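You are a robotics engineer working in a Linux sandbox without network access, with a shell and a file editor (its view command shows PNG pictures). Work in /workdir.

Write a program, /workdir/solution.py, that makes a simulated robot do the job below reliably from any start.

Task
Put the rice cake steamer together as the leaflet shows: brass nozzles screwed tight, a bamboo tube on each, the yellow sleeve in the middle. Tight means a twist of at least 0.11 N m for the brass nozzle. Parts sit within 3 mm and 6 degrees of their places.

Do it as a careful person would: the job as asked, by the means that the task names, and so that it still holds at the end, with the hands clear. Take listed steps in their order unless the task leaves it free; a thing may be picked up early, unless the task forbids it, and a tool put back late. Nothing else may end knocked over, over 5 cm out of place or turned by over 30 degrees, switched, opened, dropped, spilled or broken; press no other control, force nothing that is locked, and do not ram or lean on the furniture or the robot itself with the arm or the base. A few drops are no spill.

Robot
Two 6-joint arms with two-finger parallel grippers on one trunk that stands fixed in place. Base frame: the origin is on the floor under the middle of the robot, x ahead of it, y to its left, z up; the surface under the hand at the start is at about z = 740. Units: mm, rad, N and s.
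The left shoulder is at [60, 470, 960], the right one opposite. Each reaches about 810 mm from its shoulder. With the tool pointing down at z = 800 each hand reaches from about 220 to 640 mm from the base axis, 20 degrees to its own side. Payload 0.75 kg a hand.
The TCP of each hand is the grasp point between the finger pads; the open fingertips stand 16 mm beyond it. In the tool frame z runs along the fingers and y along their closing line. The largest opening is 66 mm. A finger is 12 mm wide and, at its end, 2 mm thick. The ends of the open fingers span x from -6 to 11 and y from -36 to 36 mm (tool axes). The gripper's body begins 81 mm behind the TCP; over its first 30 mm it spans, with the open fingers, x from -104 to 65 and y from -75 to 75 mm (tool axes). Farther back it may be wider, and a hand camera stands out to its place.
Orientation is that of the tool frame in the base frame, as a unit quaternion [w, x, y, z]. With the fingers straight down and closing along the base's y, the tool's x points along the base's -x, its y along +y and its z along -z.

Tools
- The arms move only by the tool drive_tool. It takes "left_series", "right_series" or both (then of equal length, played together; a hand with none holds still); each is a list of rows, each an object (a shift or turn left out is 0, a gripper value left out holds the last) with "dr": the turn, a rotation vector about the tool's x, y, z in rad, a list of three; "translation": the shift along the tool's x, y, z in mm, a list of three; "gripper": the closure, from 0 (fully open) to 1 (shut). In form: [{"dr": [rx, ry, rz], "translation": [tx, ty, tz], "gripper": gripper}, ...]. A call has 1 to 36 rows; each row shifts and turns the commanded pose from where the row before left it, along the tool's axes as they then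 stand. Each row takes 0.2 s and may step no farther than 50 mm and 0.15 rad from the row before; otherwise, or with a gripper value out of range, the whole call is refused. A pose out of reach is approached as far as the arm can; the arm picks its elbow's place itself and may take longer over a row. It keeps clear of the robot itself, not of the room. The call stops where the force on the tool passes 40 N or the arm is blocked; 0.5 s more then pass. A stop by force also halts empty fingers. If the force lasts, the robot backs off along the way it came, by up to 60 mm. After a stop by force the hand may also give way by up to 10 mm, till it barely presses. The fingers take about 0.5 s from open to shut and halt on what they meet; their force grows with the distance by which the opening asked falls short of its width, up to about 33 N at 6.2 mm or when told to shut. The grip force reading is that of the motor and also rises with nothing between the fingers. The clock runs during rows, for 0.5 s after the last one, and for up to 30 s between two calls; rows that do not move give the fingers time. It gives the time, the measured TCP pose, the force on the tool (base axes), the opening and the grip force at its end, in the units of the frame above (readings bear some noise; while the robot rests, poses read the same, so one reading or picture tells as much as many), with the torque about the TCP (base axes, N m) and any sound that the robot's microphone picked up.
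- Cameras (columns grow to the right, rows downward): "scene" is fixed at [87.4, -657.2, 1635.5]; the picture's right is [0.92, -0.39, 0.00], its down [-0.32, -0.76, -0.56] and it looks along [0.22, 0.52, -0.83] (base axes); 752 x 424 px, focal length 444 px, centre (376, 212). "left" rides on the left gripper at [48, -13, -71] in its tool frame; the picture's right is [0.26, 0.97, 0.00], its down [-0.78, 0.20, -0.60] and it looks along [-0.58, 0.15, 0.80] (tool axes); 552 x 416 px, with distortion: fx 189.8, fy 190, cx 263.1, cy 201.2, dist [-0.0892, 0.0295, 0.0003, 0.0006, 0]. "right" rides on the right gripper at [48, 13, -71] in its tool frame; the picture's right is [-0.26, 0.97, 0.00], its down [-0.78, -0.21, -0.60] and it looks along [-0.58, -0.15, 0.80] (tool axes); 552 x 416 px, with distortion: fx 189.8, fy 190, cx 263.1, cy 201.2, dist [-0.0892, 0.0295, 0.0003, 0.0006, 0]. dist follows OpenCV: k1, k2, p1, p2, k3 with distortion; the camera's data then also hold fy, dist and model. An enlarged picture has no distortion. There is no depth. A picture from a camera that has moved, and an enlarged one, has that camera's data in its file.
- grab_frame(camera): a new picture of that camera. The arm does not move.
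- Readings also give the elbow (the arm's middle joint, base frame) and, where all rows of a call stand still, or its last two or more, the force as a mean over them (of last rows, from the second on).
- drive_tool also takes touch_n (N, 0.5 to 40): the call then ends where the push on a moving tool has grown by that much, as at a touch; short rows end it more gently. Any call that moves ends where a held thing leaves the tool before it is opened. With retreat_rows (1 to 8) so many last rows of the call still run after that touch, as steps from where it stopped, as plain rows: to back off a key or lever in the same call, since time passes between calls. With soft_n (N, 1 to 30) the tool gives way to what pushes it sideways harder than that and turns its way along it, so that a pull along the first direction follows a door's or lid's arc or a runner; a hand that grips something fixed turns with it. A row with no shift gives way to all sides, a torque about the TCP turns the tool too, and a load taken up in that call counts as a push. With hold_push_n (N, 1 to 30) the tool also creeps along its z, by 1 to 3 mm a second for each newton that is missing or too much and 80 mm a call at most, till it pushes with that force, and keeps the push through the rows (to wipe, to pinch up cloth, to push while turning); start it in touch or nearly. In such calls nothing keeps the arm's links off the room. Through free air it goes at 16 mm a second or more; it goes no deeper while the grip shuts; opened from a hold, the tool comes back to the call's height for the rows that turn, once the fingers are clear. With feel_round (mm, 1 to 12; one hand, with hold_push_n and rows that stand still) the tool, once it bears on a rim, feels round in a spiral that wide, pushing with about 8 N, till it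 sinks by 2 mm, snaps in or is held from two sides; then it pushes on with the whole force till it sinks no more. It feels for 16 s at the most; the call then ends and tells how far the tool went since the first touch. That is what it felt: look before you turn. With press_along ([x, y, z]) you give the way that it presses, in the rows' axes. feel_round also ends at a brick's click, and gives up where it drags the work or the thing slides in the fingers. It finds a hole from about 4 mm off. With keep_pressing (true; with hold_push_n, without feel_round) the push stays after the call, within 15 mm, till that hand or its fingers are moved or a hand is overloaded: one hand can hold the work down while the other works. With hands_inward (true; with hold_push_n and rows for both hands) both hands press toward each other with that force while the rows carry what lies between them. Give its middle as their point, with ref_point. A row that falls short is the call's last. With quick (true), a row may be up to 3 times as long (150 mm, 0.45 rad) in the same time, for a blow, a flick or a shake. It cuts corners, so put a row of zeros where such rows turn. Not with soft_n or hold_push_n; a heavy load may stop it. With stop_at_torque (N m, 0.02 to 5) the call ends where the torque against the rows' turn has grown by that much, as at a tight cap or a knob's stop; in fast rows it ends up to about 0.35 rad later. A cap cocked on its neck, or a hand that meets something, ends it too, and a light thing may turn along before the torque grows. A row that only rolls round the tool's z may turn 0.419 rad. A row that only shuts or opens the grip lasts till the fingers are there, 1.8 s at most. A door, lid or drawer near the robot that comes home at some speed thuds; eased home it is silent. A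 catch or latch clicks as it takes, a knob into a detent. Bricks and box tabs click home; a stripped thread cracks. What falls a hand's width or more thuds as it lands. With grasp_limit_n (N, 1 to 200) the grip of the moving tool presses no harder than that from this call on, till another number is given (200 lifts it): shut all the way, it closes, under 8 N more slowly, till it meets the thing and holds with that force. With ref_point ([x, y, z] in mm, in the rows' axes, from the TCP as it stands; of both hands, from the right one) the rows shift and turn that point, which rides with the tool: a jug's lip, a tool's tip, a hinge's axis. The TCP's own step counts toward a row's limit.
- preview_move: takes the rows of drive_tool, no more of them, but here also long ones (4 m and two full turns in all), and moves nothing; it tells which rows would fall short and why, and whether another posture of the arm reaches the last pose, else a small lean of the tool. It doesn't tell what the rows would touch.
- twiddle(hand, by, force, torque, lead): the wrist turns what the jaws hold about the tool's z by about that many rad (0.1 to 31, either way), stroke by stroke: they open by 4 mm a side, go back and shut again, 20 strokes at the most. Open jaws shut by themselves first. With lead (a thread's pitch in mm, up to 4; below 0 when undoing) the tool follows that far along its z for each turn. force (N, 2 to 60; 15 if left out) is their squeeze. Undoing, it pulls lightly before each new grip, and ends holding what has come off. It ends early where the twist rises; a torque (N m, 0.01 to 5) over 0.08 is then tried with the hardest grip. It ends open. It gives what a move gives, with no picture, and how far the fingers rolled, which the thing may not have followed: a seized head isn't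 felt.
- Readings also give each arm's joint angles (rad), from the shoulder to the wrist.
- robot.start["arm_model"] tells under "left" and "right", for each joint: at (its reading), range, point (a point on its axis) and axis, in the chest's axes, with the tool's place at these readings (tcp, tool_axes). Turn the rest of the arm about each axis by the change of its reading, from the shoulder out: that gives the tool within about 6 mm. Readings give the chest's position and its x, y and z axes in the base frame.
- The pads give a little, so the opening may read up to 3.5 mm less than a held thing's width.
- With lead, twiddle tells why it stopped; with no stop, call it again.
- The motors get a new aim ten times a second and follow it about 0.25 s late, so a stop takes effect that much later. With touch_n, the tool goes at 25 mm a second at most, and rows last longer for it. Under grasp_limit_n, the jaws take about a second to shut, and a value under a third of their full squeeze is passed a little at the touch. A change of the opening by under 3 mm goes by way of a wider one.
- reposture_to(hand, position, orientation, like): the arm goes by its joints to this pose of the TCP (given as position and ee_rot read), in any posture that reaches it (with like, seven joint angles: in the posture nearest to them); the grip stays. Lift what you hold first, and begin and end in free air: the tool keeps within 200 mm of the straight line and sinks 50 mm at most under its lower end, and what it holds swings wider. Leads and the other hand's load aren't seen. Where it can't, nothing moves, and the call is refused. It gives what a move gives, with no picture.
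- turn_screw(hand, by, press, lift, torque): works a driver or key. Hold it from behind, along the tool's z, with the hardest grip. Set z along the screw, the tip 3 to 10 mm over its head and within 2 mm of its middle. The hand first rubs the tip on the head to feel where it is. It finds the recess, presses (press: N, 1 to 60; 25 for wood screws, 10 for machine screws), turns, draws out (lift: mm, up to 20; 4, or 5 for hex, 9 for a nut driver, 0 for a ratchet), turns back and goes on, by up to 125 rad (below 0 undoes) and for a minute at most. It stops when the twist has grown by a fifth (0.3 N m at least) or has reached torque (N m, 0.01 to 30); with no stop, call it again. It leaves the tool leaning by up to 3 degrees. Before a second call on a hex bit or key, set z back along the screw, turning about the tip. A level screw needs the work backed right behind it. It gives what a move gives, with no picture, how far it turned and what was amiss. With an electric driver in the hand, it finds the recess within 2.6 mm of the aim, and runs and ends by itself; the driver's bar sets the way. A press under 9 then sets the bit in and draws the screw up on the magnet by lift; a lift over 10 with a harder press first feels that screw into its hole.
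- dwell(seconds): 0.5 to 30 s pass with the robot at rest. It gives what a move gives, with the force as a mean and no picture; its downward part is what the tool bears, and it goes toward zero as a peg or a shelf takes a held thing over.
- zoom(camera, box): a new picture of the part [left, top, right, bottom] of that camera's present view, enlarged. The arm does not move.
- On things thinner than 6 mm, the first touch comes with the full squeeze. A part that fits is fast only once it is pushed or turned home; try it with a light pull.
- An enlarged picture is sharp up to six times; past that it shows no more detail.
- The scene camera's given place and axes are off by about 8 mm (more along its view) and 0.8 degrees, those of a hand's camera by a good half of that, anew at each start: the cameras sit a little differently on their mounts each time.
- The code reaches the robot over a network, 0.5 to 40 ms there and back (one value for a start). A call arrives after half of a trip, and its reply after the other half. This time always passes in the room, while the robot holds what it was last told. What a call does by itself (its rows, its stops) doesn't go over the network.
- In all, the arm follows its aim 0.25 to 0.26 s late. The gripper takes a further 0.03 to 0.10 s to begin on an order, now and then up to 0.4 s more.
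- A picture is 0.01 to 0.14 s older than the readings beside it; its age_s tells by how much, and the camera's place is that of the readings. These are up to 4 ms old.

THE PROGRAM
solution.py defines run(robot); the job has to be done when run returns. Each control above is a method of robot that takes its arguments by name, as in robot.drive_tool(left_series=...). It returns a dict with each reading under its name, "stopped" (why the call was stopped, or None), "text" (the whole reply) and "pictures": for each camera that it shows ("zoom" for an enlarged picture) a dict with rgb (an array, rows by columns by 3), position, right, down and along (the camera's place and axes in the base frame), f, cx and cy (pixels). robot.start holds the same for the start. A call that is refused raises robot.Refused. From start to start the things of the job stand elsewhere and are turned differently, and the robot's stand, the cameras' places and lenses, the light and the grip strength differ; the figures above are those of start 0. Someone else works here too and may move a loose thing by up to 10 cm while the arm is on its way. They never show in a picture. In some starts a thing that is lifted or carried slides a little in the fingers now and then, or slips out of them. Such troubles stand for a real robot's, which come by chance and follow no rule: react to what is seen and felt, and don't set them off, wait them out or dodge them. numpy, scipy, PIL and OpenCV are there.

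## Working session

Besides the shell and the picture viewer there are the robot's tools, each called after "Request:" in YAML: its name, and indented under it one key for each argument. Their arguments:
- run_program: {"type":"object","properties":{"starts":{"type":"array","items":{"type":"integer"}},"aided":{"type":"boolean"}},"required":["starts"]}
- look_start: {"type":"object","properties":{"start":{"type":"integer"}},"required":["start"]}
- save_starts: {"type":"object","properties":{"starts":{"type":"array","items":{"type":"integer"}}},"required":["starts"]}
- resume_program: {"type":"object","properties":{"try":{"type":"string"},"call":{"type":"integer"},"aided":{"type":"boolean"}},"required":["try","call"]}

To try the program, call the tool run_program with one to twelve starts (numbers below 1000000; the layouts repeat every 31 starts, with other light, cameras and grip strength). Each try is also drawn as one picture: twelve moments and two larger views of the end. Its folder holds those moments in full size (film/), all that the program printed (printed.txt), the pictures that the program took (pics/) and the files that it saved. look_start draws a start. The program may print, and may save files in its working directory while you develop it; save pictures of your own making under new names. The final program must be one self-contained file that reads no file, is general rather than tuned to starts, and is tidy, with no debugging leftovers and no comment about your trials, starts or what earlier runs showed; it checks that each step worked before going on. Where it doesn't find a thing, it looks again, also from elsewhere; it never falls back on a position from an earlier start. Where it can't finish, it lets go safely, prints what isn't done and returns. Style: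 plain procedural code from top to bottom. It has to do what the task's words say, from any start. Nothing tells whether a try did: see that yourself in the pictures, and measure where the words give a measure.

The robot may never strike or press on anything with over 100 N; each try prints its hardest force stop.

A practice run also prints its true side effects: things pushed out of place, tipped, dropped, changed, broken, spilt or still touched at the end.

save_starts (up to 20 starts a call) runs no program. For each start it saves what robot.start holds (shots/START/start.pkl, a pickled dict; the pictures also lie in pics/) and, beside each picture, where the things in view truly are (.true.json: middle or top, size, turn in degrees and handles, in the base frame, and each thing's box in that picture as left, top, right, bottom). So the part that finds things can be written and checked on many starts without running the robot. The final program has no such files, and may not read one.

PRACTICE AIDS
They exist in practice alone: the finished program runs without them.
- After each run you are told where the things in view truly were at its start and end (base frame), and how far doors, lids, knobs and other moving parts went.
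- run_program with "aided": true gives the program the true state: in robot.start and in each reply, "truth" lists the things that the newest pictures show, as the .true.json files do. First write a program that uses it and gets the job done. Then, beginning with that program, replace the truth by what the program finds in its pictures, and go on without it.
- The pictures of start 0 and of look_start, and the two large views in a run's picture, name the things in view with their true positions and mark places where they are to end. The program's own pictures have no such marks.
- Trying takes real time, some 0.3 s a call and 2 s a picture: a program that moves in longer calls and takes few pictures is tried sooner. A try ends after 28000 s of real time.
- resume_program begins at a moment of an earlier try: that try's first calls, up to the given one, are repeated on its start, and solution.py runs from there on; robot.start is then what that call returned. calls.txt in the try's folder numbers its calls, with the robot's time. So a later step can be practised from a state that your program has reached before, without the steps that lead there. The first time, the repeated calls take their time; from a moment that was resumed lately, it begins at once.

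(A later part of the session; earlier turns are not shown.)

```bash
cd /workdir; cat src/j_main.py dev.py build.sh
```

```text
# ---------------------------------------------------------------- the job

# Poses of the left hand for looking over the table: x, y, z, heading and lean. The right hand mirrors them.
SURVEY = np.array([(250, 180, 1020, -20, 0), (340, 70, 960, -35, 0), (455, 30, 960, -25, 25), (470, 170, 990, 15, 20),
                   (570, 300, 960, -85, 5), (450, 330, 950, -20, 25), (470, 470, 960, 10, 20), (330, 480, 980, 25, 5),
                   (330, 330, 950, -50, 5), (250, 470, 1050, 0, 0)], float)
SLEEVES = ("green", "yellow", "red")  # from right to left


def survey_pictures(hand, number):
    """Pictures from all over the hand's side; each further survey takes them from somewhere else."""
    take_turn(hand)
    jaws(hand, WIDEST)
    heights, pictures = height_map(S.things, [2 * TRAVEL_MARGIN]), []
    elsewhere = np.random.default_rng(number).uniform(-1, 1, SURVEY.shape) * (25, 35, 0, 25, 0) * (number > 0)
    for x, y, z, heading, lean in SURVEY + elsewhere:
        T = pointing([x, SIDE[hand] * y, z], np.radians(SIDE[hand] * heading), np.radians(lean))
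        T = at(max(0, 30 - headroom(heights, T[None], hand_cloud(WIDEST)).min()) * Z) @ T
        if slack(hand, backward(hand, T)) > 0:
            travel(hand, T)
            pictures.append(snapshot(hand))
    return pictures


def survey(number):
    """Look over the whole table. The first survey that finds the things also calibrates the arms."""
    pictures = {hand: survey_pictures(hand, number) for hand in SIDE}
    first = S.table is None
    if first:
        for hand in SIDE:
            find_mount(hand, pictures[hand])
    views = [hand_view(hand, picture) for hand in SIDE for picture in pictures[hand]]
    if first:
        errors, firm, spots = calibrate(views)
        for hand, arm in S.arm.items():
            balance_colours(hand, views)
            view = next(v for v in views if v.hand == hand)
            arm.blank = Bag(camera=np.eye(4), f=view.f, centre=view.centre, lens=view.lens, usable=view.usable)
    find_things(views)
    found = but(None, [S.boiler, S.lid] + S.boards + loose_parts())
    level = [thing for thing in found if straighten(thing)]
    if first:
        refine(views, level, errors, firm)
        for thing in found:
            if thing not in level:
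                confirm(views, thing)
        S.clutter = find_clutter(spots)
        S.table = cv2.convexHull(np.vstack([corners(t)[:, :2] for t in level]).astype(np.float32))
    for thing in S.things:
        if thing.pose is None:
            raise Trouble(f"the {thing} isn't found")
    S.lid.on, S.lid_seen = lid_offset() < 15, False
    for thing in loose_parts():
        note_stud(thing)


def lid_offset():
    """How far the lid is from its place on the boiler, in mm; a degree of turn counts as a millimetre."""
    goal = S.boiler.pose @ at((RIM - SKIRT) * Z)
    local = inverse(goal) @ nearest_alike(S.lid, goal)
    return max(length(local[:2, 3]), abs(local[2, 3]) - 2, np.degrees(gap(local, np.eye(4))[1]))


def set_aside(thing, keep_off=(), target=None):
    """Stand a part somewhere else. If the hand can't get at it, its nearest neighbour goes first."""
    way = way_aside(pick_options(thing), keep_off, target) if thing.kind in HEIGHT else None
    neighbours = sorted(but(thing, loose_parts()), key=lambda t: length(middle(t) - middle(thing)))
    for neighbour in neighbours[:3]:
        way = way or way_aside(pick_options(neighbour), [*keep_off, at(middle(thing)), at(middle(neighbour))])
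    if not way:
        raise Trouble(f"no hand gets at the {thing}")
    carry(way)


def bring_boiler():
    path = boiler_path()
    blocking = in_the_way(path)
    way = None if blocking else way_to_drag(S.boiler, path)
    if way:
        drag(way, path)
    else:
        nearest_part = min(blocking or loose_parts(), key=lambda t: length(place(path) - middle(t)).min() - corners(t)[:, 2].max())
        set_aside(nearest_part, path)


def centre_lid():
    """Slide the lid to the middle of the boiler; one that sits askew is lifted and put on anew."""
    goal = min(alike("lid", S.boiler.pose @ at((RIM - SKIRT) * Z)), key=lambda T: gap(T, S.lid.pose)[1])
    path = slide_path(S.lid.pose, goal)
    if tilt_of(S.lid.pose) > 0.03 or lid_offset() > 12:
        return mount([(S.lid, None)])
    way = way_to_drag(S.lid, path)
    if not way:
        raise Trouble("no hand gets at the lid's tabs")
    drag(way, path)


def mount(choices):
    """Of these pairs of a thing and a stud, do the easiest. A part that is awkward is first stood somewhere better."""
    options, target = [], None
    for thing, stud in choices:
        if target is None or thing.kind == "sleeve":
            target = mounting(thing, stud)
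        way = way_to_mount(pick_options(thing), target)
        options.append((way.cost if way else np.inf, way, thing, target))
    cost, way, thing, target = min(options, key=lambda option: option[0])
    if way is None:
        return set_aside(thing, [S.boiler.pose], target)
    aside = cost > 7 and thing.kind in HEIGHT and way_aside(pick_options(thing), [S.boiler.pose], target)
    carry(aside if aside and aside.onward + 3 < cost else way)


def next_step():
    """The leaflet's next step, as words and a function; None when all is done."""
    def bare(kind):
        return [stud for stud in range(len(STUDS)) if not mounted(kind, stud)]

    def loose(kind):
        return [t for t in loose_parts() if t.kind == kind]

    untightened = [t for t in S.things if t.kind == "nozzle" and t.stud is not None and not t.tight]
    if not S.lid.on and out_of_reach(S.boiler.pose) > 8:
        return "drawing the boiler within reach", bring_boiler
    if not S.lid.on:
        return "putting the lid on", lambda: mount([(S.lid, None)])
    if untightened:
        return "screwing a nozzle tight", lambda: screw(untightened[0])
    no_tubes = len(bare("tube")) == len(STUDS)
    if not S.lid_seen and (no_tubes or not bare("sleeve")):
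        return "checking the lid", check_lid
    if no_tubes and lid_offset() > (4 if bare("nozzle") else 1.5):
        return "centring the lid", centre_lid
    if bare("nozzle"):
        return "putting the nozzles on", lambda: mount([(t, bare("nozzle")[0]) for t in loose("nozzle")])
    if bare("tube"):
        return "putting the tubes on", lambda: mount([(t, bare("tube")[-1]) for t in loose("tube")])
    if bare("sleeve"):
        return "putting the sleeves on", lambda: mount([(t, SLEEVES.index(t.colour)) for t in loose("sleeve")])
    return None


def check_lid():
    inspect([S.lid, S.boiler])
    S.lid_seen = True


def let_go():
    """Set down what is held where it was taken, open the hands and lift them."""
    for hand in SIDE:
        if length(place(tool(hand)) - [250, SIDE[hand] * 470, 1050]) < 60:
            continue
        try:
            if S.held and S.taken_at is not None and opening(hand) > GRIPS[S.held.kind].size - 5:
                travel(hand, at(HOVER * Z) @ S.taken_at)
                lower(hand, S.taken_at @ S.hold, 0)
                S.held.pose = S.taken_at @ S.hold
        except (Trouble, S.robot.Refused) as trouble:
            print(f"While setting down the {S.held}: {trouble}.")
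        S.held = None
        try:
            jaws(hand, opening(hand) + OPEN_NARROW)
            park(hand)
        except (Trouble, S.robot.Refused) as trouble:
            print(f"While lifting the hand: {trouble}.")


def run(robot):
    S.robot, S.reply = robot, robot.start
    S.arm = {hand: Bag(offsets=np.zeros(6)) for hand in SIDE}
    S.boiler, S.lid, S.boards = Thing("boiler"), Thing("lid"), [Thing("nozzle board"), Thing("tube board")]
    S.things = [S.boiler, S.lid] + [Thing(kind, colour) for kind, colour in ROUND_PARTS]
    S.clutter, S.table, S.held, S.hold, S.lid_seen = [], None, None, None, False
    for hand in SIDE:
        forget_aim(hand)
    work(0)


def work(first):
    doing = "finding the things"
    for attempt in range(first, 10):
        try:
            survey(attempt)
            for _ in range(50):
                step = next_step()
                if step is None:
                    for hand in SIDE:
                        park(hand)
                    print("The steamer is put together.")
                    return
                doing, action = step
                action()
            break
        except (Trouble, S.robot.Refused) as trouble:
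            print(f"While {doing}: {trouble}. Looking again.")
            let_go()
    let_go()
    print(f"Not done: {doing}, and what follows it in the leaflet.")


import pickle as _pk, time as _tm, resource as _rs
np.set_printoptions(suppress=True,precision=2,linewidth=200)
RESUME=None
_tr=open('trace.txt','w')
def note(*a): print(f"{getattr(S.robot,'n',0)} {S.reply['time']:.0f}s",*a,file=_tr,flush=True)
_print=print
def print(*a,**k):
    _print(*a,**k)
    if 'file' not in k: note('PRINT',*a)
class Logged:
    def __init__(s,robot,n=0):
        s.r=robot;s.start=robot.start;s.Refused=robot.Refused;s.n=n;s.truth=robot.start.get('truth');s.f=open('log.pkl','wb');s.put('start',{},robot.start)
    def put(s,name,k,r):
        r=dict(r)
        r['pictures']={c:{**p,'rgb':cv2.imencode('.png',p['rgb'],[cv2.IMWRITE_PNG_COMPRESSION,1])[1]} for c,p in r.get('pictures',{}).items()}
        _pk.dump((name,k,r),s.f);s.f.flush()
    def __getattr__(s,name):
        def f(**k):
            r=getattr(s.r,name)(**k);s.n+=1;s.put(name,k,r)
            if r.get('pictures') and 'truth' in r: s.truth=r['truth']
            if r.get('stopped') or r.get('sound'): note('EVENT',r.get('stopped'),r.get('sound'))
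            return r
        return f
def state(): return {**{k:v for k,v in vars(S).items() if k not in('robot','reply','things','boards','boiler','lid','held')},'all':[{k:v for k,v in vars(t).items() if k!='form'} for t in S.things+S.boards]}
def setstate(d):
    al=[]
    for v in d.pop('all'): t=Thing(v['kind'],v['colour']);vars(t).update(v);al.append(t)
    vars(S).update(d);S.things,S.boards=al[:-2],al[-2:];S.boiler,S.lid=al[:2];S.held=None
def sketch(view,t,name):
    a=view.rgb.copy();a[~view.usable]//=2
    p,_=visible_edges(view,t.form,t.pose,but(t,S.things))
    for u in project(view,p)[0]: cv2.circle(a,tuple(int(v*16) for v in u),12,(255,0,255),-1,cv2.LINE_AA,4)
    cv2.imwrite(f'd{S.robot.n:04d}_{name}.jpg',a[...,::-1])
def pp(T): return f"{np.round(T[:3,3],1)} z{np.round(np.degrees(T[:2,2]),1)} yaw{np.degrees(np.arctan2(T[1,0],T[0,0])):.1f}"
def true_of(t):
    c=[u for u in S.robot.truth or [] if u['name'].endswith(t.kind) and (t.colour or '') in u['name']]
    if not c: return ''
    u=min(c,key=lambda u:length(middle(t)-u['centre']));return f"TRUE {u['centre']} {u['yaw']} T{u['tilt']}".replace('.0','')
def wrap(name):
    def deco(f):
        old=globals()[name];globals()[name]=lambda *a,**k:f(old,*a,**k)
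    return deco
_last=[0]
@wrap('fit')
def _(old,*a,**k):
    r=old(*a,**k);_last[0]=max(_last[0],r[1]);return r
@wrap('measure')
def _(old,view,t,*a,**k):
    b=t.pose;_last[0]=0
    try: return old(view,t,*a,**k)
    finally: sketch(view,t,t.kind);note('  meas',t,pp(t.pose),'d',np.round(place(t.pose)-place(b),1),f'{_last[0]:.2f}',true_of(t))
@wrap('next_step')
def _(old):
    r=old();_pk.dump(state(),open(f'ck{S.robot.n}.pkl','wb'));note('STEP',r and r[0],f'cpu {_tm.process_time():.0f}',f'lid {lid_offset():.1f}' if S.lid.on else '');return r
@wrap('grasp')
def _(old,w):
    note(' grasp',w.hand,w.thing,f'lean {np.degrees(np.pi-tilt_of(w.grip)):.0f} cost {w.cost:.1f}',pp(w.start),'to',pp(w.goal) if hasattr(w,'goal') else '')
    r=old(w);note('  gripped',r,opening(w.hand),S.reply[w.hand+'_grasp_force']);return r
@wrap('lower')
def _(old,h,g,e):
    n=S.robot.n;r=old(h,g,e);note(f'  lowered {r:.1f} in {S.robot.n-n}',np.round(apply(inverse(g)@tool(h),place(S.hold)),1),S.reply[h+'_wrist_force']);return r
@wrap('survey')
def _(old,n):
    try: return old(n)
    finally:
        note('SURVEY',n,[np.degrees(a.offsets).round(1).tolist() for a in S.arm.values()])
        for t in S.things: note('   ',t,t.stud,t.pose is not None and pp(t.pose))
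_tw=[]
@wrap('twist')
def _(old,h):
    r=old(h);_tw.append(r);return r
@wrap('screw_stroke')
def _(old,h,t,*a):
    del _tw[:-1];p=place(tool(h));r=old(h,t,*a);note(f'  stroke {h} {r[0]/6.283:.2f} idle {_tw[0]:.2f}',np.round(np.array(_tw[1:])-_tw[0],2),np.round(place(tool(h))-p,1),opening(h),S.reply[h+'_grasp_force']);return r
@wrap('run')
def _(old,robot):
    try:
        if not RESUME: return old(Logged(robot))
        setstate(_pk.load(open(f'/workdir/runs/{RESUME[0]}/ck{RESUME[1]}.pkl','rb')));S.robot=Logged(robot,RESUME[1]);S.reply=robot.start
        sv=globals()['survey'];globals()['survey']=lambda n:n and sv(n);work(0)
    finally: print(f"time {S.reply['time']:.0f} cpu {_tm.process_time():.0f} MB {_rs.getrusage(0).ru_maxrss/1000:.0f}")
cd /workdir; cat src/*.py dev.py > solution.py
if [ -n "$1" ]; then sed -i "s/^RESUME=None/RESUME=('$1',$2)/" solution.py; fi
python -m pyflakes solution.py 2>/dev/null | head
```

```bash
cd /workdir; cat runs/021_start2/trace.txt | cut -c1-190
```

```text
63 81s SURVEY 0 [[-0.4, -0.4, 0.2, -0.2, 1.8, -2.4], [0.2, -0.3, 0.1, 1.0, -0.9, -3.1]]
63 81s     boiler None [447.4  23.4 740. ] z[0. 0.] yaw148.2
63 81s     lid None [479.6 371.7 750. ] z[0. 0.] yaw93.3
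63 81s     red sleeve None [ 317.2 -219.7  750. ] z[0. 0.] yaw0.0
63 81s     green sleeve None [ 556.1 -214.8  740. ] z[0. 0.] yaw0.0
63 81s     yellow sleeve None [ 375.4 -403.5  740. ] z[0. 0.] yaw0.0
63 81s     bamboo tube None [ 308.3 -289.7  750. ] z[0. 0.] yaw0.0
63 81s     bamboo tube None [ 358.6 -144.6  750. ] z[0. 0.] yaw0.0
63 81s     bamboo tube None [ 477.9 -248.3  750. ] z[0. 0.] yaw-0.0
63 81s     brass nozzle None [326.5 421.1 750. ] z[0. 0.] yaw-0.0
63 81s     brass nozzle None [582.8 186.9 740. ] z[0. 0.] yaw0.0
63 81s     brass nozzle None [268.5 275.2 740. ] z[0. 0.] yaw-0.0
63 81s STEP drawing the boiler within reach cpu 52 
63 81s  grasp left boiler lean 12 cost 0.6 [447.4  23.4 740. ] z[0. 0.] yaw148.2 to 
67 118s   meas boiler [448.4  23.1 739.9] z[-0. -0.] yaw148.4 d [ 1.  -0.3 -0.1] 0.66 TRUE [451, 20, 772] -32 T0
73 125s   gripped True 2.9 32.5
86 146s   meas boiler [373.2  26.6 739.3] z[-0.  0.] yaw89.2 d [ 0.4 -1.2  1.5] 0.66 TRUE [376, 24, 772] -91 T0
86 146s STEP putting the lid on cpu 54 
86 146s  grasp left lid lean 0 cost 0.3 [479.6 371.7 750. ] z[0. 0.] yaw93.3 to [373.2  26.6 796.3] z[-0.  0.] yaw89.2
90 153s   meas lid [479.5 371.8 751.1] z[-0. -0.] yaw93.2 d [-0.2  0.1  1.1] 0.75 TRUE [485, 368, 764] -87 T0
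99 163s   gripped True 7.7 33.2
104 172s   meas lid [375.1  26.  821.7] z[0.6 0.4] yaw89.3 d [0.1 0.  1.1] 0.70 TRUE [378, 23, 836] -91 T1
104 172s   meas boiler [372.3  26.7 739.3] z[-0.  0.] yaw89.5 d [-0.9  0.   0.1] 0.77 TRUE [376, 24, 772] -91 T0
117 184s   lowered 1.5 in 11 [-0.4 -0.8  1.5] [0.6, 0.2, 11.8]
122 190s STEP checking the lid cpu 55 lid 0.8
126 196s   meas lid [373.4  27.4 797.8] z[-0.3  0.3] yaw89.2 d [ 0.7  1.  -0.5] 0.70 TRUE [375, 24, 811] -91 T0
126 196s   meas boiler [371.6  27.2 738.9] z[-0.  0.] yaw89.2 d [-0.7  0.6 -0.4] 0.74 TRUE [376, 24, 772] -91 T0
126 196s STEP putting the nozzles on cpu 55 lid 1.8
126 196s  grasp left brass nozzle lean 10 cost 1.1 [268.5 275.2 740. ] z[0. 0.] yaw40.0 to [372.4 -42.5 814.6] z[-0.3  0.3] yaw-34.0
131 203s   meas brass nozzle [269.1 276.3 740.2] z[-0.  0.] yaw40.0 d [0.6 1.1 0.2] 0.90 TRUE [273, 273, 757] -99 T0
136 210s   gripped True 16.9 30.4
141 218s   meas brass nozzle [371.7 -42.2 833.2] z[-0.2 -0.2] yaw-33.9 d [0.5 0.5 0.3] 0.74 TRUE [372, -45, 850] -173 T0
141 218s   meas lid [373.4  27.  798. ] z[-0.3  0.3] yaw89.3 d [-0.1 -0.4  0.2] 0.74 TRUE [375, 24, 811] -91 T0
148 225s   lowered -0.8 in 7 [ 0.1  0.8 -0.8] [8.3, -13.7, -1.5]
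153 230s   meas brass nozzle [372.5 -42.1 814.6] z[-0.2 -0. ] yaw-33.5 d [-0.3  0.3 -0.2] 0.85 TRUE [373, -45, 831] -175 T0
153 230s STEP screwing a nozzle tight cpu 56 lid 1.8
161 248s   meas brass nozzle [372.  -42.5 813.9] z[-0.1  0.2] yaw-33.5 d [-0.6 -0.4 -0.7] 0.90 TRUE [373, -45, 831] -175 T0
178 267s   stroke right 0.86 idle 0.00 [0.08 0.04 0.06 0.   0.02 0.03 0.01] [ 1.4  0.3 -1.8] 16.8 32.5
183 274s   meas brass nozzle [373.8 -42.  812.2] z[-0.1  0. ] yaw-33.5 d [ 1.8  0.5 -1.6] 0.90 TRUE [375, -45, 829] -125 T0
200 291s   stroke right 1.72 idle -0.00 [ 0.01  0.05  0.04  0.07  0.    0.06 -0.  ] [ 0.4 -1.5  0.3] 16.7 32.9
205 298s   meas brass nozzle [372.7 -43.7 811.1] z[-0.2  0. ] yaw-33.5 d [-1.1 -1.7 -1.2] 0.90 TRUE [374, -46, 828] -70 T0
225 318s   stroke right 2.58 idle 0.05 [ 0.01 -0.03  0.   -0.    0.   -0.04 -0.02 -0.01 -0.03 -0.02 -0.04] [ 0.4  0.2 -1.3] 16.8 33.0
230 324s   meas brass nozzle [373.1 -43.2 809.4] z[-0.2  0.1] yaw-33.5 d [ 0.4  0.5 -1.6] 0.95 TRUE [375, -46, 826] -20 T0
251 345s   stroke right 3.05 idle 0.05 [-0.02  0.01  0.01  0.    0.06 -0.    0.03  0.01  0.04  0.1   0.18] [0.4 1.  0.7] 16.7 33.3
256 350s   meas brass nozzle [371.8 -43.6 808.7] z[-0.2  0.1] yaw-33.5 d [-1.3 -0.4 -0.7] 0.92 TRUE [373, -47, 826] -175 T0
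256 350s STEP checking the lid cpu 57 lid 1.8
263 368s   meas lid [374.   26.7 797.8] z[0.1 0.1] yaw88.6 d [ 0.6 -0.3 -0.2] 0.70 TRUE [376, 23, 811] -92 T0
263 368s   meas boiler [372.3  26.6 738.9] z[-0.  0.] yaw88.5 d [ 0.7 -0.7 -0. ] 0.70 TRUE [376, 23, 772] -92 T0
263 368s STEP putting the nozzles on cpu 58 lid 1.7
263 368s  grasp left brass nozzle lean 0 cost 0.4 [326.5 421.1 750. ] z[0. 0.] yaw100.0 to [374.   26.8 814.3] z[0.1 0.1] yaw57.1
268 378s   meas brass nozzle [326.  421.5 750.6] z[-0. -0.] yaw100.0 d [-0.5  0.4  0.6] 0.89 TRUE [332, 418, 767] -165 T0
272 383s   gripped True 17.1 33.1
277 391s   meas brass nozzle [376.4  29.1 834.5] z[-0. -1.] yaw57.5 d [ 0.2  0.8 -0.9] 0.78 TRUE [379, 25, 852] 153 T0
277 391s   meas lid [373.6  27.1 797.7] z[0.1 0.1] yaw88.6 d [-0.4  0.4 -0.1] 0.74 TRUE [376, 23, 811] -92 T0
292 405s   lowered -0.4 in 13 [-0.1 -0.4 -0.4] [6.3, -8.1, 2.4]
296 409s   meas brass nozzle [373.6  27.1 814.5] z[-0.1 -0.1] yaw57.1 d [-0.3  0.2  0.8] 0.90 TRUE [376, 23, 831] 153 T0
296 409s STEP screwing a nozzle tight cpu 59 lid 1.4
302 415s   meas brass nozzle [373.   27.  814.4] z[-0.1 -0. ] yaw57.1 d [-0.6 -0.2 -0.1] 0.91 TRUE [376, 23, 831] 153 T0
314 430s   stroke left 0.86 idle 0.05 [ 0.03  0.   -0.02 -0.02 -0.   -0.   -0.03] [-1.6 -0.7 -1.5] 17.1 33.1
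319 436s   meas brass nozzle [373.8  27.9 813.2] z[-0.1 -0. ] yaw57.1 d [ 0.7  0.9 -1.2] 0.85 TRUE [376, 24, 829] -157 T0
336 454s   stroke left 1.72 idle 0.00 [ 0.07  0.04  0.07  0.07  0.04 -0.01 -0.  ] [-0.  -0.2 -0.2] 16.5 32.8
341 460s   meas brass nozzle [374.5  26.7 811.7] z[ 0.  -0.1] yaw57.1 d [ 0.8 -1.2 -1.5] 0.88 TRUE [377, 23, 828] -108 T0
359 479s   stroke left 2.58 idle 0.03 [ 0.04  0.05  0.04  0.   -0.01  0.06  0.01  0.06  0.02  0.06  0.04] [ 0.  -0.6 -1.4] 17.4 33.0
364 486s   meas brass nozzle [373.8  26.4 810.2] z[ 0.1 -0.1] yaw57.1 d [-0.7 -0.3 -1.5] 0.85 TRUE [376, 23, 826] -57 T0
384 505s   stroke left 3.01 idle 0.02 [0.01 0.   0.06 0.03 0.01 0.01 0.03 0.04 0.09 0.2 ] [ 0.1 -0.2  1. ] 16.5 33.1
389 510s   meas brass nozzle [373.9  26.7 809.6] z[ 0.  -0.1] yaw57.1 d [ 0.1  0.3 -0.6] 0.87 TRUE [377, 23, 826] 156 T0
389 510s STEP checking the lid cpu 60 lid 1.4
394 518s   meas lid [375.   26.2 798.2] z[0.1 0.2] yaw88.4 d [ 1.4 -0.9  0.5] 0.70 TRUE [377, 23, 811] -92 T0
394 518s   meas boiler [373.2  26.7 738.7] z[-0.  0.] yaw88.4 d [ 0.9  0.1 -0.1] 0.72 TRUE [377, 23, 772] -92 T0
394 518s STEP putting the nozzles on cpu 60 lid 1.8
394 518s  grasp left brass nozzle lean 20 cost 1.2 [582.8 186.9 740. ] z[0. 0.] yaw0.0 to [377.   96.3 814.4] z[0.1 0.2] yaw-25.4
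399 524s   meas brass nozzle [583.7 187.5 741.3] z[ 0. -0.] yaw-0.0 d [0.9 0.6 1.3] 0.78 TRUE [586, 182, 757] -76 T0
408 534s   gripped True 16.7 33.5
413 541s   meas brass nozzle [378.8  99.4 837.8] z[-1.1  1. ] yaw-25.4 d [ 2.  -0.4  0.7] 0.77 TRUE [380, 96, 855] -102 T1
413 541s   meas lid [374.8  27.1 797.7] z[0.1 0.2] yaw88.5 d [-0.2  0.9 -0.5] 0.78 TRUE [377, 23, 811] -92 T0
420 548s   lowered -0.1 in 6 [-0.2 -0.4 -0.1] [0.0, 0.2, 3.6]
424 552s   meas brass nozzle [376.5  97.7 814.2] z[-0.  -0.1] yaw-25.2 d [0.1 0.8 0.4] 0.81 TRUE [378, 94, 831] -101 T0
424 552s STEP screwing a nozzle tight cpu 61 lid 1.7
430 560s   meas brass nozzle [375.   97.7 814.1] z[-0.1 -0.1] yaw-25.2 d [-1.5  0.  -0.1] 0.90 TRUE [378, 94, 831] -101 T0
447 579s   stroke left 0.86 idle -0.01 [-0.02  0.04  0.06  0.04  0.05  0.06  0.05] [-0.9 -0.8 -0.6] 17.2 33.3
452 586s   meas brass nozzle [375.5  97.5 813.3] z[-0.  -0.1] yaw-25.2 d [ 0.5 -0.3 -0.8] 0.87 TRUE [379, 94, 830] -49 T0
469 603s   stroke left 1.72 idle 0.03 [ 0.07  0.06 -0.02  0.04 -0.02  0.06  0.05] [-0.2  0.  -1.1] 16.6 32.8
474 610s   meas brass nozzle [376.2  97.1 811.9] z[-0.  -0.1] yaw-25.2 d [ 0.7 -0.4 -1.5] 0.87 TRUE [379, 93, 828] 3 T0
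495 631s   stroke left 2.58 idle 0.04 [ 0.04  0.01  0.01  0.01 -0.03  0.01 -0.03  0.01 -0.01  0.01 -0.  ] [ 0.3 -1.2 -1.8] 17.0 33.1
500 638s   meas brass nozzle [376.5  96.7 810.5] z[-0.1 -0.1] yaw-25.2 d [ 0.4 -0.3 -1.3] 0.90 TRUE [380, 93, 827] 53 T0
524 661s   stroke left 3.18 idle 0.01 [ 0.04  0.04  0.01  0.07  0.03  0.07  0.03 -0.01 -0.    0.02  0.03  0.02  0.13  0.2 ] [ 0.6  0.9 -1.1] 16.5 32.7
529 667s   meas brass nozzle [376.3  96.5 809.5] z[-0.  -0.1] yaw-25.2 d [-0.2 -0.2 -1. ] 0.89 TRUE [380, 93, 826] -152 T0
529 667s STEP checking the lid cpu 62 lid 1.7
534 676s   meas lid [375.   26.4 797.9] z[-0.1  0. ] yaw88.6 d [ 0.1 -0.8  0.2] 0.76 TRUE [377, 23, 811] -92 T0
534 676s   meas boiler [374.4  26.4 737.5] z[-0.  0.] yaw88.6 d [ 1.2 -0.3 -1.3] 0.89 TRUE [377, 24, 772] -92 T0
534 676s STEP putting the tubes on cpu 63 lid 1.4
534 676s  grasp right bamboo tube lean 35 cost 0.3 [ 358.6 -144.6  750. ] z[0. 0.] yaw-50.0 to [376.6  96.3 821.9] z[-0.1  0. ] yaw25.1
540 688s   meas bamboo tube [ 359.  -144.2  751. ] z[-0. -0.] yaw-50.0 d [0.5 0.4 1. ] 0.56 TRUE [359, -148, 805] -47 T0
545 695s   gripped True 26.4 32.5
550 704s   meas bamboo tube [376.7  96.7 853.5] z[2.3 0.7] yaw25.3 d [0.4 0.4 0.1] 0.61 TRUE [379, 93, 909] 27 T1
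550 704s   meas brass nozzle [377.4  96.9 809.4] z[0.3 0. ] yaw88.6 d [ 0.8  0.6 -0.5] 0.74 TRUE [380, 93, 826] -152 T0
561 714s   lowered -0.8 in 10 [ 0.4 -0.4 -0.8] [1.7, 3.5, 5.5]
565 718s   meas bamboo tube [377.2  96.7 822. ] z[-1.  -0.1] yaw25.5 d [-0.7  0.   1.5] 0.68 TRUE [380, 92, 875] 27 T0
565 718s STEP putting the tubes on cpu 64 lid 1.4
565 718s  grasp right bamboo tube lean 35 cost 0.2 [ 477.9 -248.3  750. ] z[0. 0.] yaw-60.0 to [374.9  26.4 821.9] z[-0.1  0. ] yaw5.1
571 727s   meas bamboo tube [ 477.4 -247.6  751.6] z[-0. -0.] yaw-60.0 d [-0.6  0.7  1.6] 0.60 TRUE [476, -253, 805] -54 T0
577 734s   gripped True 27.2 33.0
582 742s   meas bamboo tube [376.   29.7 866.5] z[-0.7 -0.5] yaw5.0 d [-1.3  0.2  0.6] 0.77 TRUE [378, 25, 920] 11 T1
582 742s   meas brass nozzle [375.7  26.7 809.1] z[0.4 0.1] yaw88.6 d [ 0.8  0.4 -0.8] 0.68 TRUE [377, 23, 826] 156 T0
592 752s   lowered 0.6 in 9 [-0.6 -0.8  0.6] [-0.2, 0.9, 3.7]
598 758s   meas bamboo tube [374.4  27.1 822.4] z[-0.1  0.1] yaw5.3 d [-1.4  0.3  0.8] 0.67 TRUE [378, 23, 875] 7 T0
598 758s STEP putting the tubes on cpu 66 lid 1.4
598 758s  grasp right bamboo tube lean 35 cost 0.3 [ 308.3 -289.7  750. ] z[0. 0.] yaw-50.0 to [373.3 -43.6 821.9] z[-0.1  0. ] yaw5.1
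604 766s   meas bamboo tube [ 308.  -288.8  750.5] z[-0. -0.] yaw-50.0 d [-0.3  0.9  0.5] 0.63 TRUE [307, -293, 805] -106 T0
609 773s   gripped True 27.9 33.3
614 780s   meas bamboo tube [376.3 -40.6 862.3] z[-1.1  0.5] yaw5.6 d [1.  0.3 0.4] 0.80 TRUE [377, -45, 916] -50 T1
614 780s   meas brass nozzle [374.1 -43.  809.1] z[0.3 0.1] yaw88.6 d [ 0.8  0.6 -0.8] 0.70 TRUE [375, -47, 826] -175 T0
631 797s   lowered 0.9 in 15 [1.3 0.6 0.9] [-2.2, -2.5, 9.5]
636 802s   meas bamboo tube [373.3 -42.6 822.3] z[-0.2 -0.1] yaw5.1 d [-0.8  0.1  0.5] 0.68 TRUE [375, -47, 875] -51 T0
636 802s STEP putting the sleeves on cpu 67 lid 1.4
636 802s  grasp right green sleeve lean 40 cost 1.0 [ 556.1 -214.8  740. ] z[0. 0.] yaw-20.0 to [373.3 -43.6 821.9] z[-0.1  0. ] yaw5.1
642 814s   meas green sleeve [ 556.3 -214.7  741.9] z[-0.  0.] yaw-20.0 d [0.1 0.1 1.9] 0.68 TRUE [555, -220, 767] 2 T0
653 826s   gripped True 36.9 33.0
658 835s   meas green sleeve [374.1 -42.9 952.2] z[ 0.8 -0.9] yaw4.8 d [2.  0.8 1.1] 0.64 TRUE [374, -48, 980] 27 T1
658 835s   meas bamboo tube [374.1 -42.5 821.9] z[-0.8  0. ] yaw5.1 d [ 0.7  0.1 -0.4] 0.67 TRUE [375, -47, 875] -51 T0
673 849s   lowered -0.3 in 14 [ 0.4  0.4 -0.3] [0.4, 0.6, 3.8]
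677 853s   meas green sleeve [372.9 -43.  821.1] z[0.7 0.2] yaw5.1 d [-1.4  0.1 -0.1] 0.81 TRUE [375, -47, 848] 27 T0
677 853s STEP putting the sleeves on cpu 72 lid 1.4
677 853s  grasp right yellow sleeve lean 50 cost 2.9 [ 375.4 -403.5  740. ] z[0. 0.] yaw-80.0 to [374.9  26.4 821.9] z[-0.1  0. ] yaw-4.9
683 866s   meas yellow sleeve [ 375.3 -403.6  740.6] z[-0. -0.] yaw-80.0 d [-0.1 -0.1  0.6] 0.75 TRUE [373, -407, 767] 173 T0
686 870s   gripped True 36.3 33.2
691 881s   meas yellow sleeve [372.6  23.3 944.5] z[-0.2 -0.8] yaw-5.2 d [0.  0.9 1.1] 0.83 TRUE [375, 19, 971] -112 T1
691 881s   meas bamboo tube [373.7  26.9 823.4] z[0.3 0.3] yaw5.3 d [-0.7 -0.3  1.1] 0.71 TRUE [378, 23, 875] 7 T0
709 898s   lowered -0.2 in 17 [ 0.1 -0.3 -0.2] [0.2, -1.3, 3.0]
713 902s   meas yellow sleeve [373.4  26.  821.8] z[0.6 0.1] yaw-4.9 d [-0.9  0.2 -0.9] 0.68 TRUE [376, 22, 848] -112 T0
713 902s STEP putting the sleeves on cpu 75 lid 1.4
713 902s  grasp right red sleeve lean 60 cost 4.2 [ 317.2 -219.7  750. ] z[0. 0.] yaw-40.0 to [376.6  96.3 821.9] z[-0.1  0. ] yaw5.1
719 914s   meas red sleeve [ 317.1 -219.4  751. ] z[-0. -0.] yaw-40.0 d [-0.1  0.3  1. ] 0.70 TRUE [316, -223, 777] -105 T0
727 923s   gripped True 37.2 33.1
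732 934s   meas red sleeve [374.4  93.  938.1] z[0.6 0.3] yaw5.1 d [ 0.6  0.5 -0.4] 0.73 TRUE [377, 89, 965] -60 T1
732 934s   meas bamboo tube [376.9  96.1 823.2] z[-0.7  0.3] yaw25.5 d [-0.3 -0.6  1.2] 0.73 TRUE [380, 92, 875] 27 T0
750 951s   lowered -1.7 in 17 [ 0.1 -0.3 -1.7] [-2.7, -11.4, 1.7]
754 955s   meas red sleeve [376.1  95.7 820.7] z[-0.   0.2] yaw5.0 d [-0.3  0.3 -0.6] 0.75 TRUE [378, 91, 848] -60 T0
754 955s STEP checking the lid cpu 77 lid 1.4
760 964s   meas lid [375.5  27.  797.5] z[0.1 0.1] yaw88.6 d [ 0.6  0.6 -0.4] 0.76 TRUE [377, 23, 811] -92 T0
760 964s   meas boiler [375.8  25.6 737.2] z[-0.  0.] yaw88.8 d [ 1.4 -0.8 -0.3] 0.83 TRUE [377, 24, 772] -92 T0
760 964s STEP None cpu 77 lid 1.4
762 969s PRINT The steamer is put together.
762 969s PRINT time 969 cpu 77 MB 233
```

```bash
cd /workdir; grep -n "centring" runs/021_start3/trace.txt | head -3; awk 'NR>=14' runs/021_start3/trace.txt | cut -c1-190 | head -130
```

```text
56:289 391s STEP centring the lid cpu 58 lid 5.1
105:570 727s STEP centring the lid cpu 63 lid 2.9
112:595 758s STEP centring the lid cpu 63 lid 1.9
63 81s  grasp right brass nozzle lean 10 cost 2.3 [329.5  24.  740. ] z[0. 0.] yaw30.0 to [ 420.  -195.   750.5] z[0. 0.] yaw20.0
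68 118s   meas brass nozzle [330.   24.9 741.1] z[-0.  0.] yaw30.0 d [0.5 0.9 1.1] 0.86 TRUE [329, 24, 757] 56 T0
71 122s   gripped True 16.8 33.0
76 131s   meas brass nozzle [ 421.7 -194.6  767.3] z[-0.7 -0.5] yaw20.3 d [-0.3  0.3  0.2] 0.86 TRUE [420, -195, 783] 47 T0
87 141s   lowered 0.7 in 10 [1.2 0.2 0.7] [-1.4, -1.3, 12.5]
93 147s   meas brass nozzle [ 419.7 -195.2  751.2] z[-0. -0.] yaw-0.0 d [ 0.  -0.   1.2] 0.86 TRUE [418, -196, 767] 47 T0
93 147s STEP drawing the boiler within reach cpu 52 
93 147s  grasp left boiler lean 0 cost 0.0 [438.5  24.4 740. ] z[0. 0.] yaw86.9 to 
99 158s   meas boiler [439.4  25.7 738.7] z[ 0. -0.] yaw86.5 d [ 0.8  1.2 -1.3] 0.79 TRUE [439, 24, 772] -94 T0
109 169s   gripped True 2.8 33.5
119 184s   meas boiler [388.2  27.1 737.7] z[-0.  0.] yaw100.6 d [-2.2 -2.2 -0.3] 0.60 TRUE [389, 27, 772] -80 T0
119 184s STEP putting the lid on cpu 53 
119 184s  grasp left lid lean 0 cost 0.4 [503.6 320.2 749.4] z[-1.3 -0.1] yaw89.7 to [388.2  27.1 794.7] z[-0.  0.] yaw100.6
123 189s   meas lid [502.5 320.2 750.6] z[-0.3 -0.5] yaw89.8 d [-1.2 -0.   1.2] 0.76 TRUE [505, 319, 764] -91 T0
130 197s   gripped True 7.5 32.7
135 206s   meas lid [389.5  25.7 820.5] z[-0.   0.3] yaw100.9 d [-0.3 -0.9  0.4] 0.72 TRUE [390, 26, 836] -80 T1
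135 206s   meas boiler [387.7  27.  737.7] z[-0.  0.] yaw100.4 d [-0.5 -0.1 -0. ] 0.68 TRUE [389, 27, 772] -80 T0
147 217s   lowered 1.4 in 11 [-0.7 -1.1  1.4] [-1.8, 5.2, 6.0]
153 224s STEP checking the lid cpu 54 lid 0.7
157 230s   meas lid [387.4  27.  795.7] z[-0.2  0.1] yaw100.3 d [-0.3  0.7  0.1] 0.68 TRUE [388, 27, 811] -80 T0
157 230s   meas boiler [388.1  28.6 736.3] z[-0.  0.] yaw100.7 d [ 0.3  1.6 -1.4] 0.65 TRUE [389, 27, 772] -80 T0
157 230s STEP putting the nozzles on cpu 55 lid 1.7
157 230s  grasp right brass nozzle lean 0 cost 0.2 [ 419.7 -195.2  751.2] z[0. 0.] yaw138.8 to [399.9 -41.8 812.4] z[-0.2  0.1] yaw153.8
163 247s   meas brass nozzle [ 417.7 -196.1  750.9] z[-0. -0.] yaw138.8 d [-2.1 -0.9 -0.3] 0.87 TRUE [418, -196, 767] 47 T0
168 253s   gripped True 17.7 33.6
173 259s   meas brass nozzle [399.5 -42.7 831.7] z[-0.8 -0.6] yaw153.5 d [-0.8 -0.7  0. ] 0.86 TRUE [400, -43, 848] 62 T1
173 259s   meas lid [387.9  25.8 797.2] z[-0.2  0.1] yaw99.9 d [ 0.5 -1.2  1.4] 0.74 TRUE [388, 27, 811] -80 T0
180 266s   lowered 0.4 in 6 [ 0.7 -0.2  0.4] [5.1, 6.8, 1.6]
185 271s   meas brass nozzle [399.5 -42.6 814.5] z[-0.3 -0.2] yaw153.3 d [0.2 0.1 0.3] 0.91 TRUE [400, -42, 831] 62 T0
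185 271s STEP screwing a nozzle tight cpu 56 lid 2.7
191 277s   meas brass nozzle [400.1 -43.6 814.7] z[-0.2 -0.3] yaw153.3 d [ 0.6 -1.   0.2] 0.91 TRUE [400, -42, 831] 62 T0
208 295s   stroke right 0.86 idle 0.01 [-0.01 -0.03  0.05 -0.03 -0.01  0.02  0.02] [ 0.7 -1.2 -1. ] 16.7 32.9
213 302s   meas brass nozzle [399.2 -43.8 813.4] z[-0.3 -0.2] yaw153.3 d [-0.9 -0.3 -1.3] 0.92 TRUE [399, -42, 829] 110 T0
226 315s   stroke right 1.72 idle 0.02 [-0.02 -0.01  0.01 -0.02  0.02  0.   -0.03] [ 0.8 -0.7 -1.4] 17.2 33.0
231 322s   meas brass nozzle [398.5 -43.9 811.9] z[-0.1 -0.1] yaw153.3 d [-0.8 -0.1 -1.5] 0.91 TRUE [399, -43, 828] 160 T0
252 343s   stroke right 2.58 idle -0.02 [ 0.05  0.03  0.06  0.03  0.03  0.07  0.04  0.06  0.02  0.03 -0.01] [ 1.2 -1.2 -1.7] 16.5 32.9
257 350s   meas brass nozzle [397.9 -45.6 810.4] z[-0.2 -0.1] yaw153.3 d [-0.5 -1.7 -1.5] 0.92 TRUE [398, -44, 826] -146 T0
277 369s   stroke right 3.01 idle -0.04 [0.05 0.01 0.05 0.03 0.09 0.06 0.01 0.03 0.13 0.19] [ 2.5  1.  -0.8] 17.3 32.9
282 374s   meas brass nozzle [396.8 -47.1 809.5] z[-0.2 -0.1] yaw153.3 d [-1.2 -1.5 -0.9] 0.91 TRUE [397, -46, 826] 61 T0
282 374s STEP checking the lid cpu 57 lid 2.7
289 391s   meas lid [387.1  24.2 796.6] z[-0.7 -0.1] yaw98.8 d [-0.8 -1.7 -0.6] 0.68 TRUE [386, 24, 811] -82 T0
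289 391s   meas boiler [384.5  28.6 738.9] z[-0.  0.] yaw98.7 d [-3.6 -0.   2.6] 0.69 TRUE [387, 24, 772] -81 T0
289 391s STEP centring the lid cpu 58 lid 5.1
289 391s  grasp left lid lean 0 cost 0.0 [387.1  24.2 796.6] z[-0.7 -0.1] yaw98.8 to 
293 397s   meas lid [386.3  23.5 796.2] z[-0.7 -0.1] yaw98.7 d [-0.8 -0.7 -0.4] 0.71 TRUE [386, 24, 811] -82 T0
300 405s   gripped True 7.6 32.9
305 411s STEP checking the lid cpu 58 lid 1.8
309 416s   meas lid [382.4  27.8 796.2] z[-1.2 -0.2] yaw98.1 d [-0.4 -0.1 -1.4] 0.70 TRUE [384, 27, 811] -82 T0
309 416s   meas boiler [384.3  27.4 737.5] z[-0.  0.] yaw98.2 d [-0.1 -1.2 -1.4] 0.72 TRUE [384, 27, 772] -82 T0
309 416s STEP putting the nozzles on cpu 58 lid 1.9
309 416s  grasp left brass nozzle lean 0 cost 0.4 [356.9 354.2 750. ] z[0. 0.] yaw40.0 to [382.1  27.8 812.6] z[-1.2 -0.2] yaw9.4
315 430s   meas brass nozzle [357.1 355.4 750.6] z[-0. -0.] yaw40.0 d [0.2 1.1 0.6] 0.85 TRUE [359, 354, 767] 6 T0
318 434s   gripped True 16.6 32.9
323 442s   meas brass nozzle [381.9  26.4 834.8] z[-1.9 -0.5] yaw8.9 d [ 0.4  1.3 -0. ] 0.74 TRUE [381, 25, 853] -26 T1
323 442s   meas lid [383.9  28.5 796.4] z[-0.3 -0.2] yaw98.0 d [1.5 0.6 0.2] 0.74 TRUE [384, 27, 811] -82 T0
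332 451s   lowered 0.0 in 8 [0.2 0.5 0. ] [7.3, -9.9, -1.7]
336 454s   meas brass nozzle [384.   28.5 813.1] z[-0.3 -0.2] yaw9.4 d [ 0.  -0.5  0.2] 0.85 TRUE [384, 27, 831] -26 T0
336 454s STEP screwing a nozzle tight cpu 59 lid 1.1
342 462s   meas brass nozzle [382.6  28.8 813.1] z[-0.5 -0.1] yaw9.4 d [-1.4  0.4  0. ] 0.90 TRUE [384, 27, 831] -26 T0
354 476s   stroke left 0.86 idle 0.01 [ 0.    0.04  0.01  0.02  0.01  0.03 -0.  ] [-1.8 -1.1 -1.5] 16.5 33.1
359 482s   meas brass nozzle [381.9  29.2 811.7] z[-0.3 -0.2] yaw9.4 d [-0.7  0.4 -1.4] 0.86 TRUE [383, 27, 829] 28 T0
376 500s   stroke left 1.72 idle -0.01 [ 0.02 -0.02  0.02 -0.01  0.06  0.04  0.03] [ 0.2 -0.5 -1.8] 16.8 32.9
381 506s   meas brass nozzle [381.8  29.  810.1] z[-0.3 -0.2] yaw9.4 d [-0.1 -0.2 -1.7] 0.86 TRUE [383, 27, 828] 75 T0
402 527s   stroke left 2.58 idle -0.01 [-0.    0.05  0.04  0.02  0.02  0.03  0.03  0.01  0.01  0.01  0.02] [-1.2 -0.2 -1.2] 17.0 33.2
407 534s   meas brass nozzle [381.4  29.5 808.7] z[-0.3 -0.2] yaw9.4 d [-0.4  0.5 -1.3] 0.85 TRUE [383, 28, 826] 126 T0
422 548s   stroke left 3.01 idle -0.02 [0.02 0.03 0.03 0.05 0.   0.   0.06 0.03 0.14 0.19] [ 0.2 -2.  -1. ] 16.4 33.1
427 554s   meas brass nozzle [380.3  30.8 807.8] z[-0.4 -0. ] yaw9.4 d [-1.1  1.3 -0.9] 0.88 TRUE [381, 29, 826] -23 T0
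427 554s STEP checking the lid cpu 60 lid 1.1
432 560s   meas lid [381.8  29.7 796.4] z[-0.9 -0.2] yaw98.0 d [-2.1  1.2  0. ] 0.70 TRUE [381, 29, 811] -82 T0
432 560s   meas boiler [381.1  28.5 735.3] z[-0.  0.] yaw99.0 d [-3.2  1.1 -2.2] 0.67 TRUE [382, 28, 772] -82 T0
432 560s STEP putting the nozzles on cpu 60 lid 2.1
432 560s  grasp right brass nozzle lean 30 cost 3.4 [316.1 -97.2 740. ] z[0. 0.] yaw-20.0 to [371.8  99.  812.9] z[-0.9 -0.2] yaw30.5
438 573s   meas brass nozzle [316.4 -97.3 741.3] z[ 0. -0.] yaw-20.0 d [ 0.3 -0.1  1.3] 0.84 TRUE [315, -97, 757] -10 T0
444 580s   gripped True 17.0 32.8
449 589s   meas brass nozzle [371.8  97.9 833.6] z[-0.6 -0.1] yaw30.7 d [-1.2 -0.1 -0.3] 0.73 TRUE [371, 97, 850] 36 T1
449 589s   meas lid [382.2  30.5 797.4] z[-0.9 -0.2] yaw97.4 d [0.4 0.8 1. ] 0.65 TRUE [381, 29, 811] -82 T0
459 598s   lowered 0.9 in 10 [ 0.2 -0.   0.9] [-3.9, -11.2, 4.3]
463 603s   meas brass nozzle [372.6 100.  815.1] z[-0.1  0. ] yaw29.8 d [-0.5  0.1  0.2] 0.86 TRUE [372, 99, 831] 33 T0
463 603s STEP screwing a nozzle tight cpu 61 lid 3.1
470 618s   meas brass nozzle [370.4 100.6 813.6] z[-0.3 -0.2] yaw29.8 d [-2.1  0.6 -1.4] 0.90 TRUE [372, 99, 831] 33 T0
487 636s   stroke left 0.86 idle 0.02 [-0.04  0.   -0.   -0.02 -0.01 -0.02  0.  ] [-0.6 -0.6 -1.7] 16.6 32.7
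492 643s   meas brass nozzle [370.5 100.7 812. ] z[-0.3 -0.3] yaw29.8 d [ 0.1  0.1 -1.6] 0.89 TRUE [372, 99, 829] 81 T0
505 656s   stroke left 1.72 idle 0.02 [-0.01 -0.02  0.04 -0.02 -0.05  0.05  0.  ] [-0.7 -0.9 -1.8] 17.4 32.8
510 663s   meas brass nozzle [370.2 100.5 810.4] z[-0.3 -0.2] yaw29.8 d [-0.3 -0.2 -1.6] 0.87 TRUE [372, 99, 828] 132 T0
531 684s   stroke left 2.58 idle -0.05 [0.05 0.05 0.01 0.05 0.04 0.03 0.03 0.09 0.04 0.05 0.02] [ 0.1 -0.3 -0.4] 16.5 33.0
536 691s   meas brass nozzle [370.8 100.1 809. ] z[-0.4 -0.2] yaw29.8 d [ 0.5 -0.4 -1.4] 0.90 TRUE [373, 98, 826] -177 T0
560 713s   stroke left 3.18 idle -0.01 [ 0.02  0.02  0.02  0.01  0.03 -0.01  0.01  0.05  0.12 -0.    0.12  0.13 -0.01  0.19] [-3.1 -2.9 -0.2] 17.0 33.1
565 719s   meas brass nozzle [366.9 102.7 808.2] z[-0.3 -0.1] yaw29.8 d [-3.8  2.6 -0.8] 0.90 TRUE [369, 101, 826] 36 T0
565 719s STEP checking the lid cpu 62 lid 3.1
570 727s   meas lid [378.2  32.6 796.9] z[-0.2 -0.1] yaw98.7 d [-4.   2.1 -0.5] 0.70 TRUE [379, 32, 811] -82 T0
570 727s   meas boiler [380.7  31.4 735. ] z[-0.  0.] yaw99.0 d [-0.4  2.8 -0.3] 0.85 TRUE [379, 32, 772] -81 T0
570 727s STEP centring the lid cpu 63 lid 2.9
570 727s  grasp left lid lean 0 cost 1.8 [378.2  32.6 796.9] z[-0.2 -0.1] yaw98.7 to 
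574 734s   meas lid [378.6  31.8 796.1] z[-0.2 -0.1] yaw98.8 d [ 0.3 -0.8 -0.8] 0.76 TRUE [379, 32, 811] -82 T0
581 741s   gripped True 7.5 33.5
590 751s STEP checking the lid cpu 63 lid 3.5
595 758s   meas lid [379.7  31.  796.6] z[-1.6 -0.2] yaw98.5 d [-0.7  0.6 -1. ] 0.71 TRUE [381, 31, 811] -82 T0
595 758s   meas boiler [380.5  31.9 735.8] z[-0.  0.] yaw99.5 d [-0.2  0.6  0.8] 0.70 TRUE [380, 31, 772] -82 T0
595 758s STEP centring the lid cpu 63 lid 1.9
595 758s  grasp left lid lean 0 cost 1.7 [379.7  31.  796.6] z[-1.6 -0.2] yaw98.5 to 
599 763s   meas lid [380.1  30.5 796.2] z[-0.2 -0.3] yaw98.5 d [ 0.5 -0.5 -0.4] 0.74 TRUE [381, 31, 811] -82 T0
603 768s   gripped True 7.5 32.6
612 778s STEP checking the lid cpu 64 lid 1.1
616 783s   meas lid [380.   31.2 796.1] z[-1.3  0. ] yaw98.8 d [-0.1  0.3  0.8] 0.72 TRUE [381, 30, 811] -82 T0
616 783s   meas boiler [380.9  32.  736. ] z[-0.  0.] yaw99.8 d [0.4 0.  0.3] 0.71 TRUE [380, 31, 772] -82 T0
616 783s STEP centring the lid cpu 64 lid 1.6
616 783s  grasp right lid lean 0 cost 1.6 [380.   31.2 796.1] z[-1.3  0. ] yaw98.8 to 
621 797s   meas lid [380.4  30.9 797.6] z[-0.4  0. ] yaw98.4 d [ 0.4 -0.4  1.5] 0.80 TRUE [381, 30, 811] -82 T0
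627 804s   gripped True 7.5 33.1
632 810s STEP checking the lid cpu 65 lid 3.7
637 816s   meas lid [381.2  31.3 798.5] z[0.1 0.1] yaw98.5 d [ 0.2 -0.7 -0.3] 0.80 TRUE [381, 31, 811] -82 T0
637 816s   meas boiler [380.9  30.9 735.6] z[-0.  0.] yaw98.6 d [-0.  -1.1 -0.5] 0.95 TRUE [380, 31, 772] -82 T0
637 816s STEP centring the lid cpu 65 lid 3.9
637 816s  grasp left lid lean 10 cost 2.1 [381.2  31.3 798.5] z[0.1 0.1] yaw98.5 to 
642 828s   meas lid [380.1  31.  797.5] z[0.1 0.1] yaw98.6 d [-1.1 -0.3 -1. ] 0.65 TRUE [381, 31, 811] -82 T0
646 832s   gripped True 7.8 32.8
649 836s STEP checking the lid cpu 65 lid 3.5
654 843s   meas lid [380.1  31.3 796.7] z[-1.7 -0.1] yaw98.8 d [-0.1 -0.2 -1.5] 0.70 TRUE [381, 31, 811] -82 T0
654 843s   meas boiler [382.   32.3 735.7] z[-0.  0.] yaw98.9 d [1.1 1.3 0.1] 0.74 TRUE [380, 31, 772] -82 T0
654 843s STEP centring the lid cpu 66 lid 2.1
654 843s  grasp left lid lean 0 cost 1.9 [380.1  31.3 796.7] z[-1.7 -0.1] yaw98.8 to 
658 849s   meas lid [380.6  30.7 796.1] z[-0.5 -0.2] yaw99.0 d [ 0.6 -0.6 -0.6] 0.75 TRUE [381, 31, 811] -82 T0
664 856s   gripped True 7.6 33.3
673 866s STEP checking the lid cpu 66 lid 2.5
678 872s   meas lid [380.2  30.7 796.4] z[-1.3 -0.2] yaw98.7 d [-0.6  0.7  0. ] 0.71 TRUE [381, 30, 811] -82 T0
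678 872s   meas boiler [381.9  31.9 736.1] z[-0.  0.] yaw98.8 d [-0.  -0.3  0.4] 0.76 TRUE [381, 31, 772] -82 T0
678 872s STEP centring the lid cpu 66 lid 2.1
678 872s  grasp left lid lean 0 cost 1.9 [380.2  30.7 796.4] z[-1.3 -0.2] yaw98.7 to 
682 878s   meas lid [381.1  30.2 796.3] z[-0.5 -0.2] yaw98.9 d [ 0.9 -0.5 -0.1] 0.75 TRUE [381, 30, 811] -82 T0
689 886s   gripped True 7.4 32.9
```

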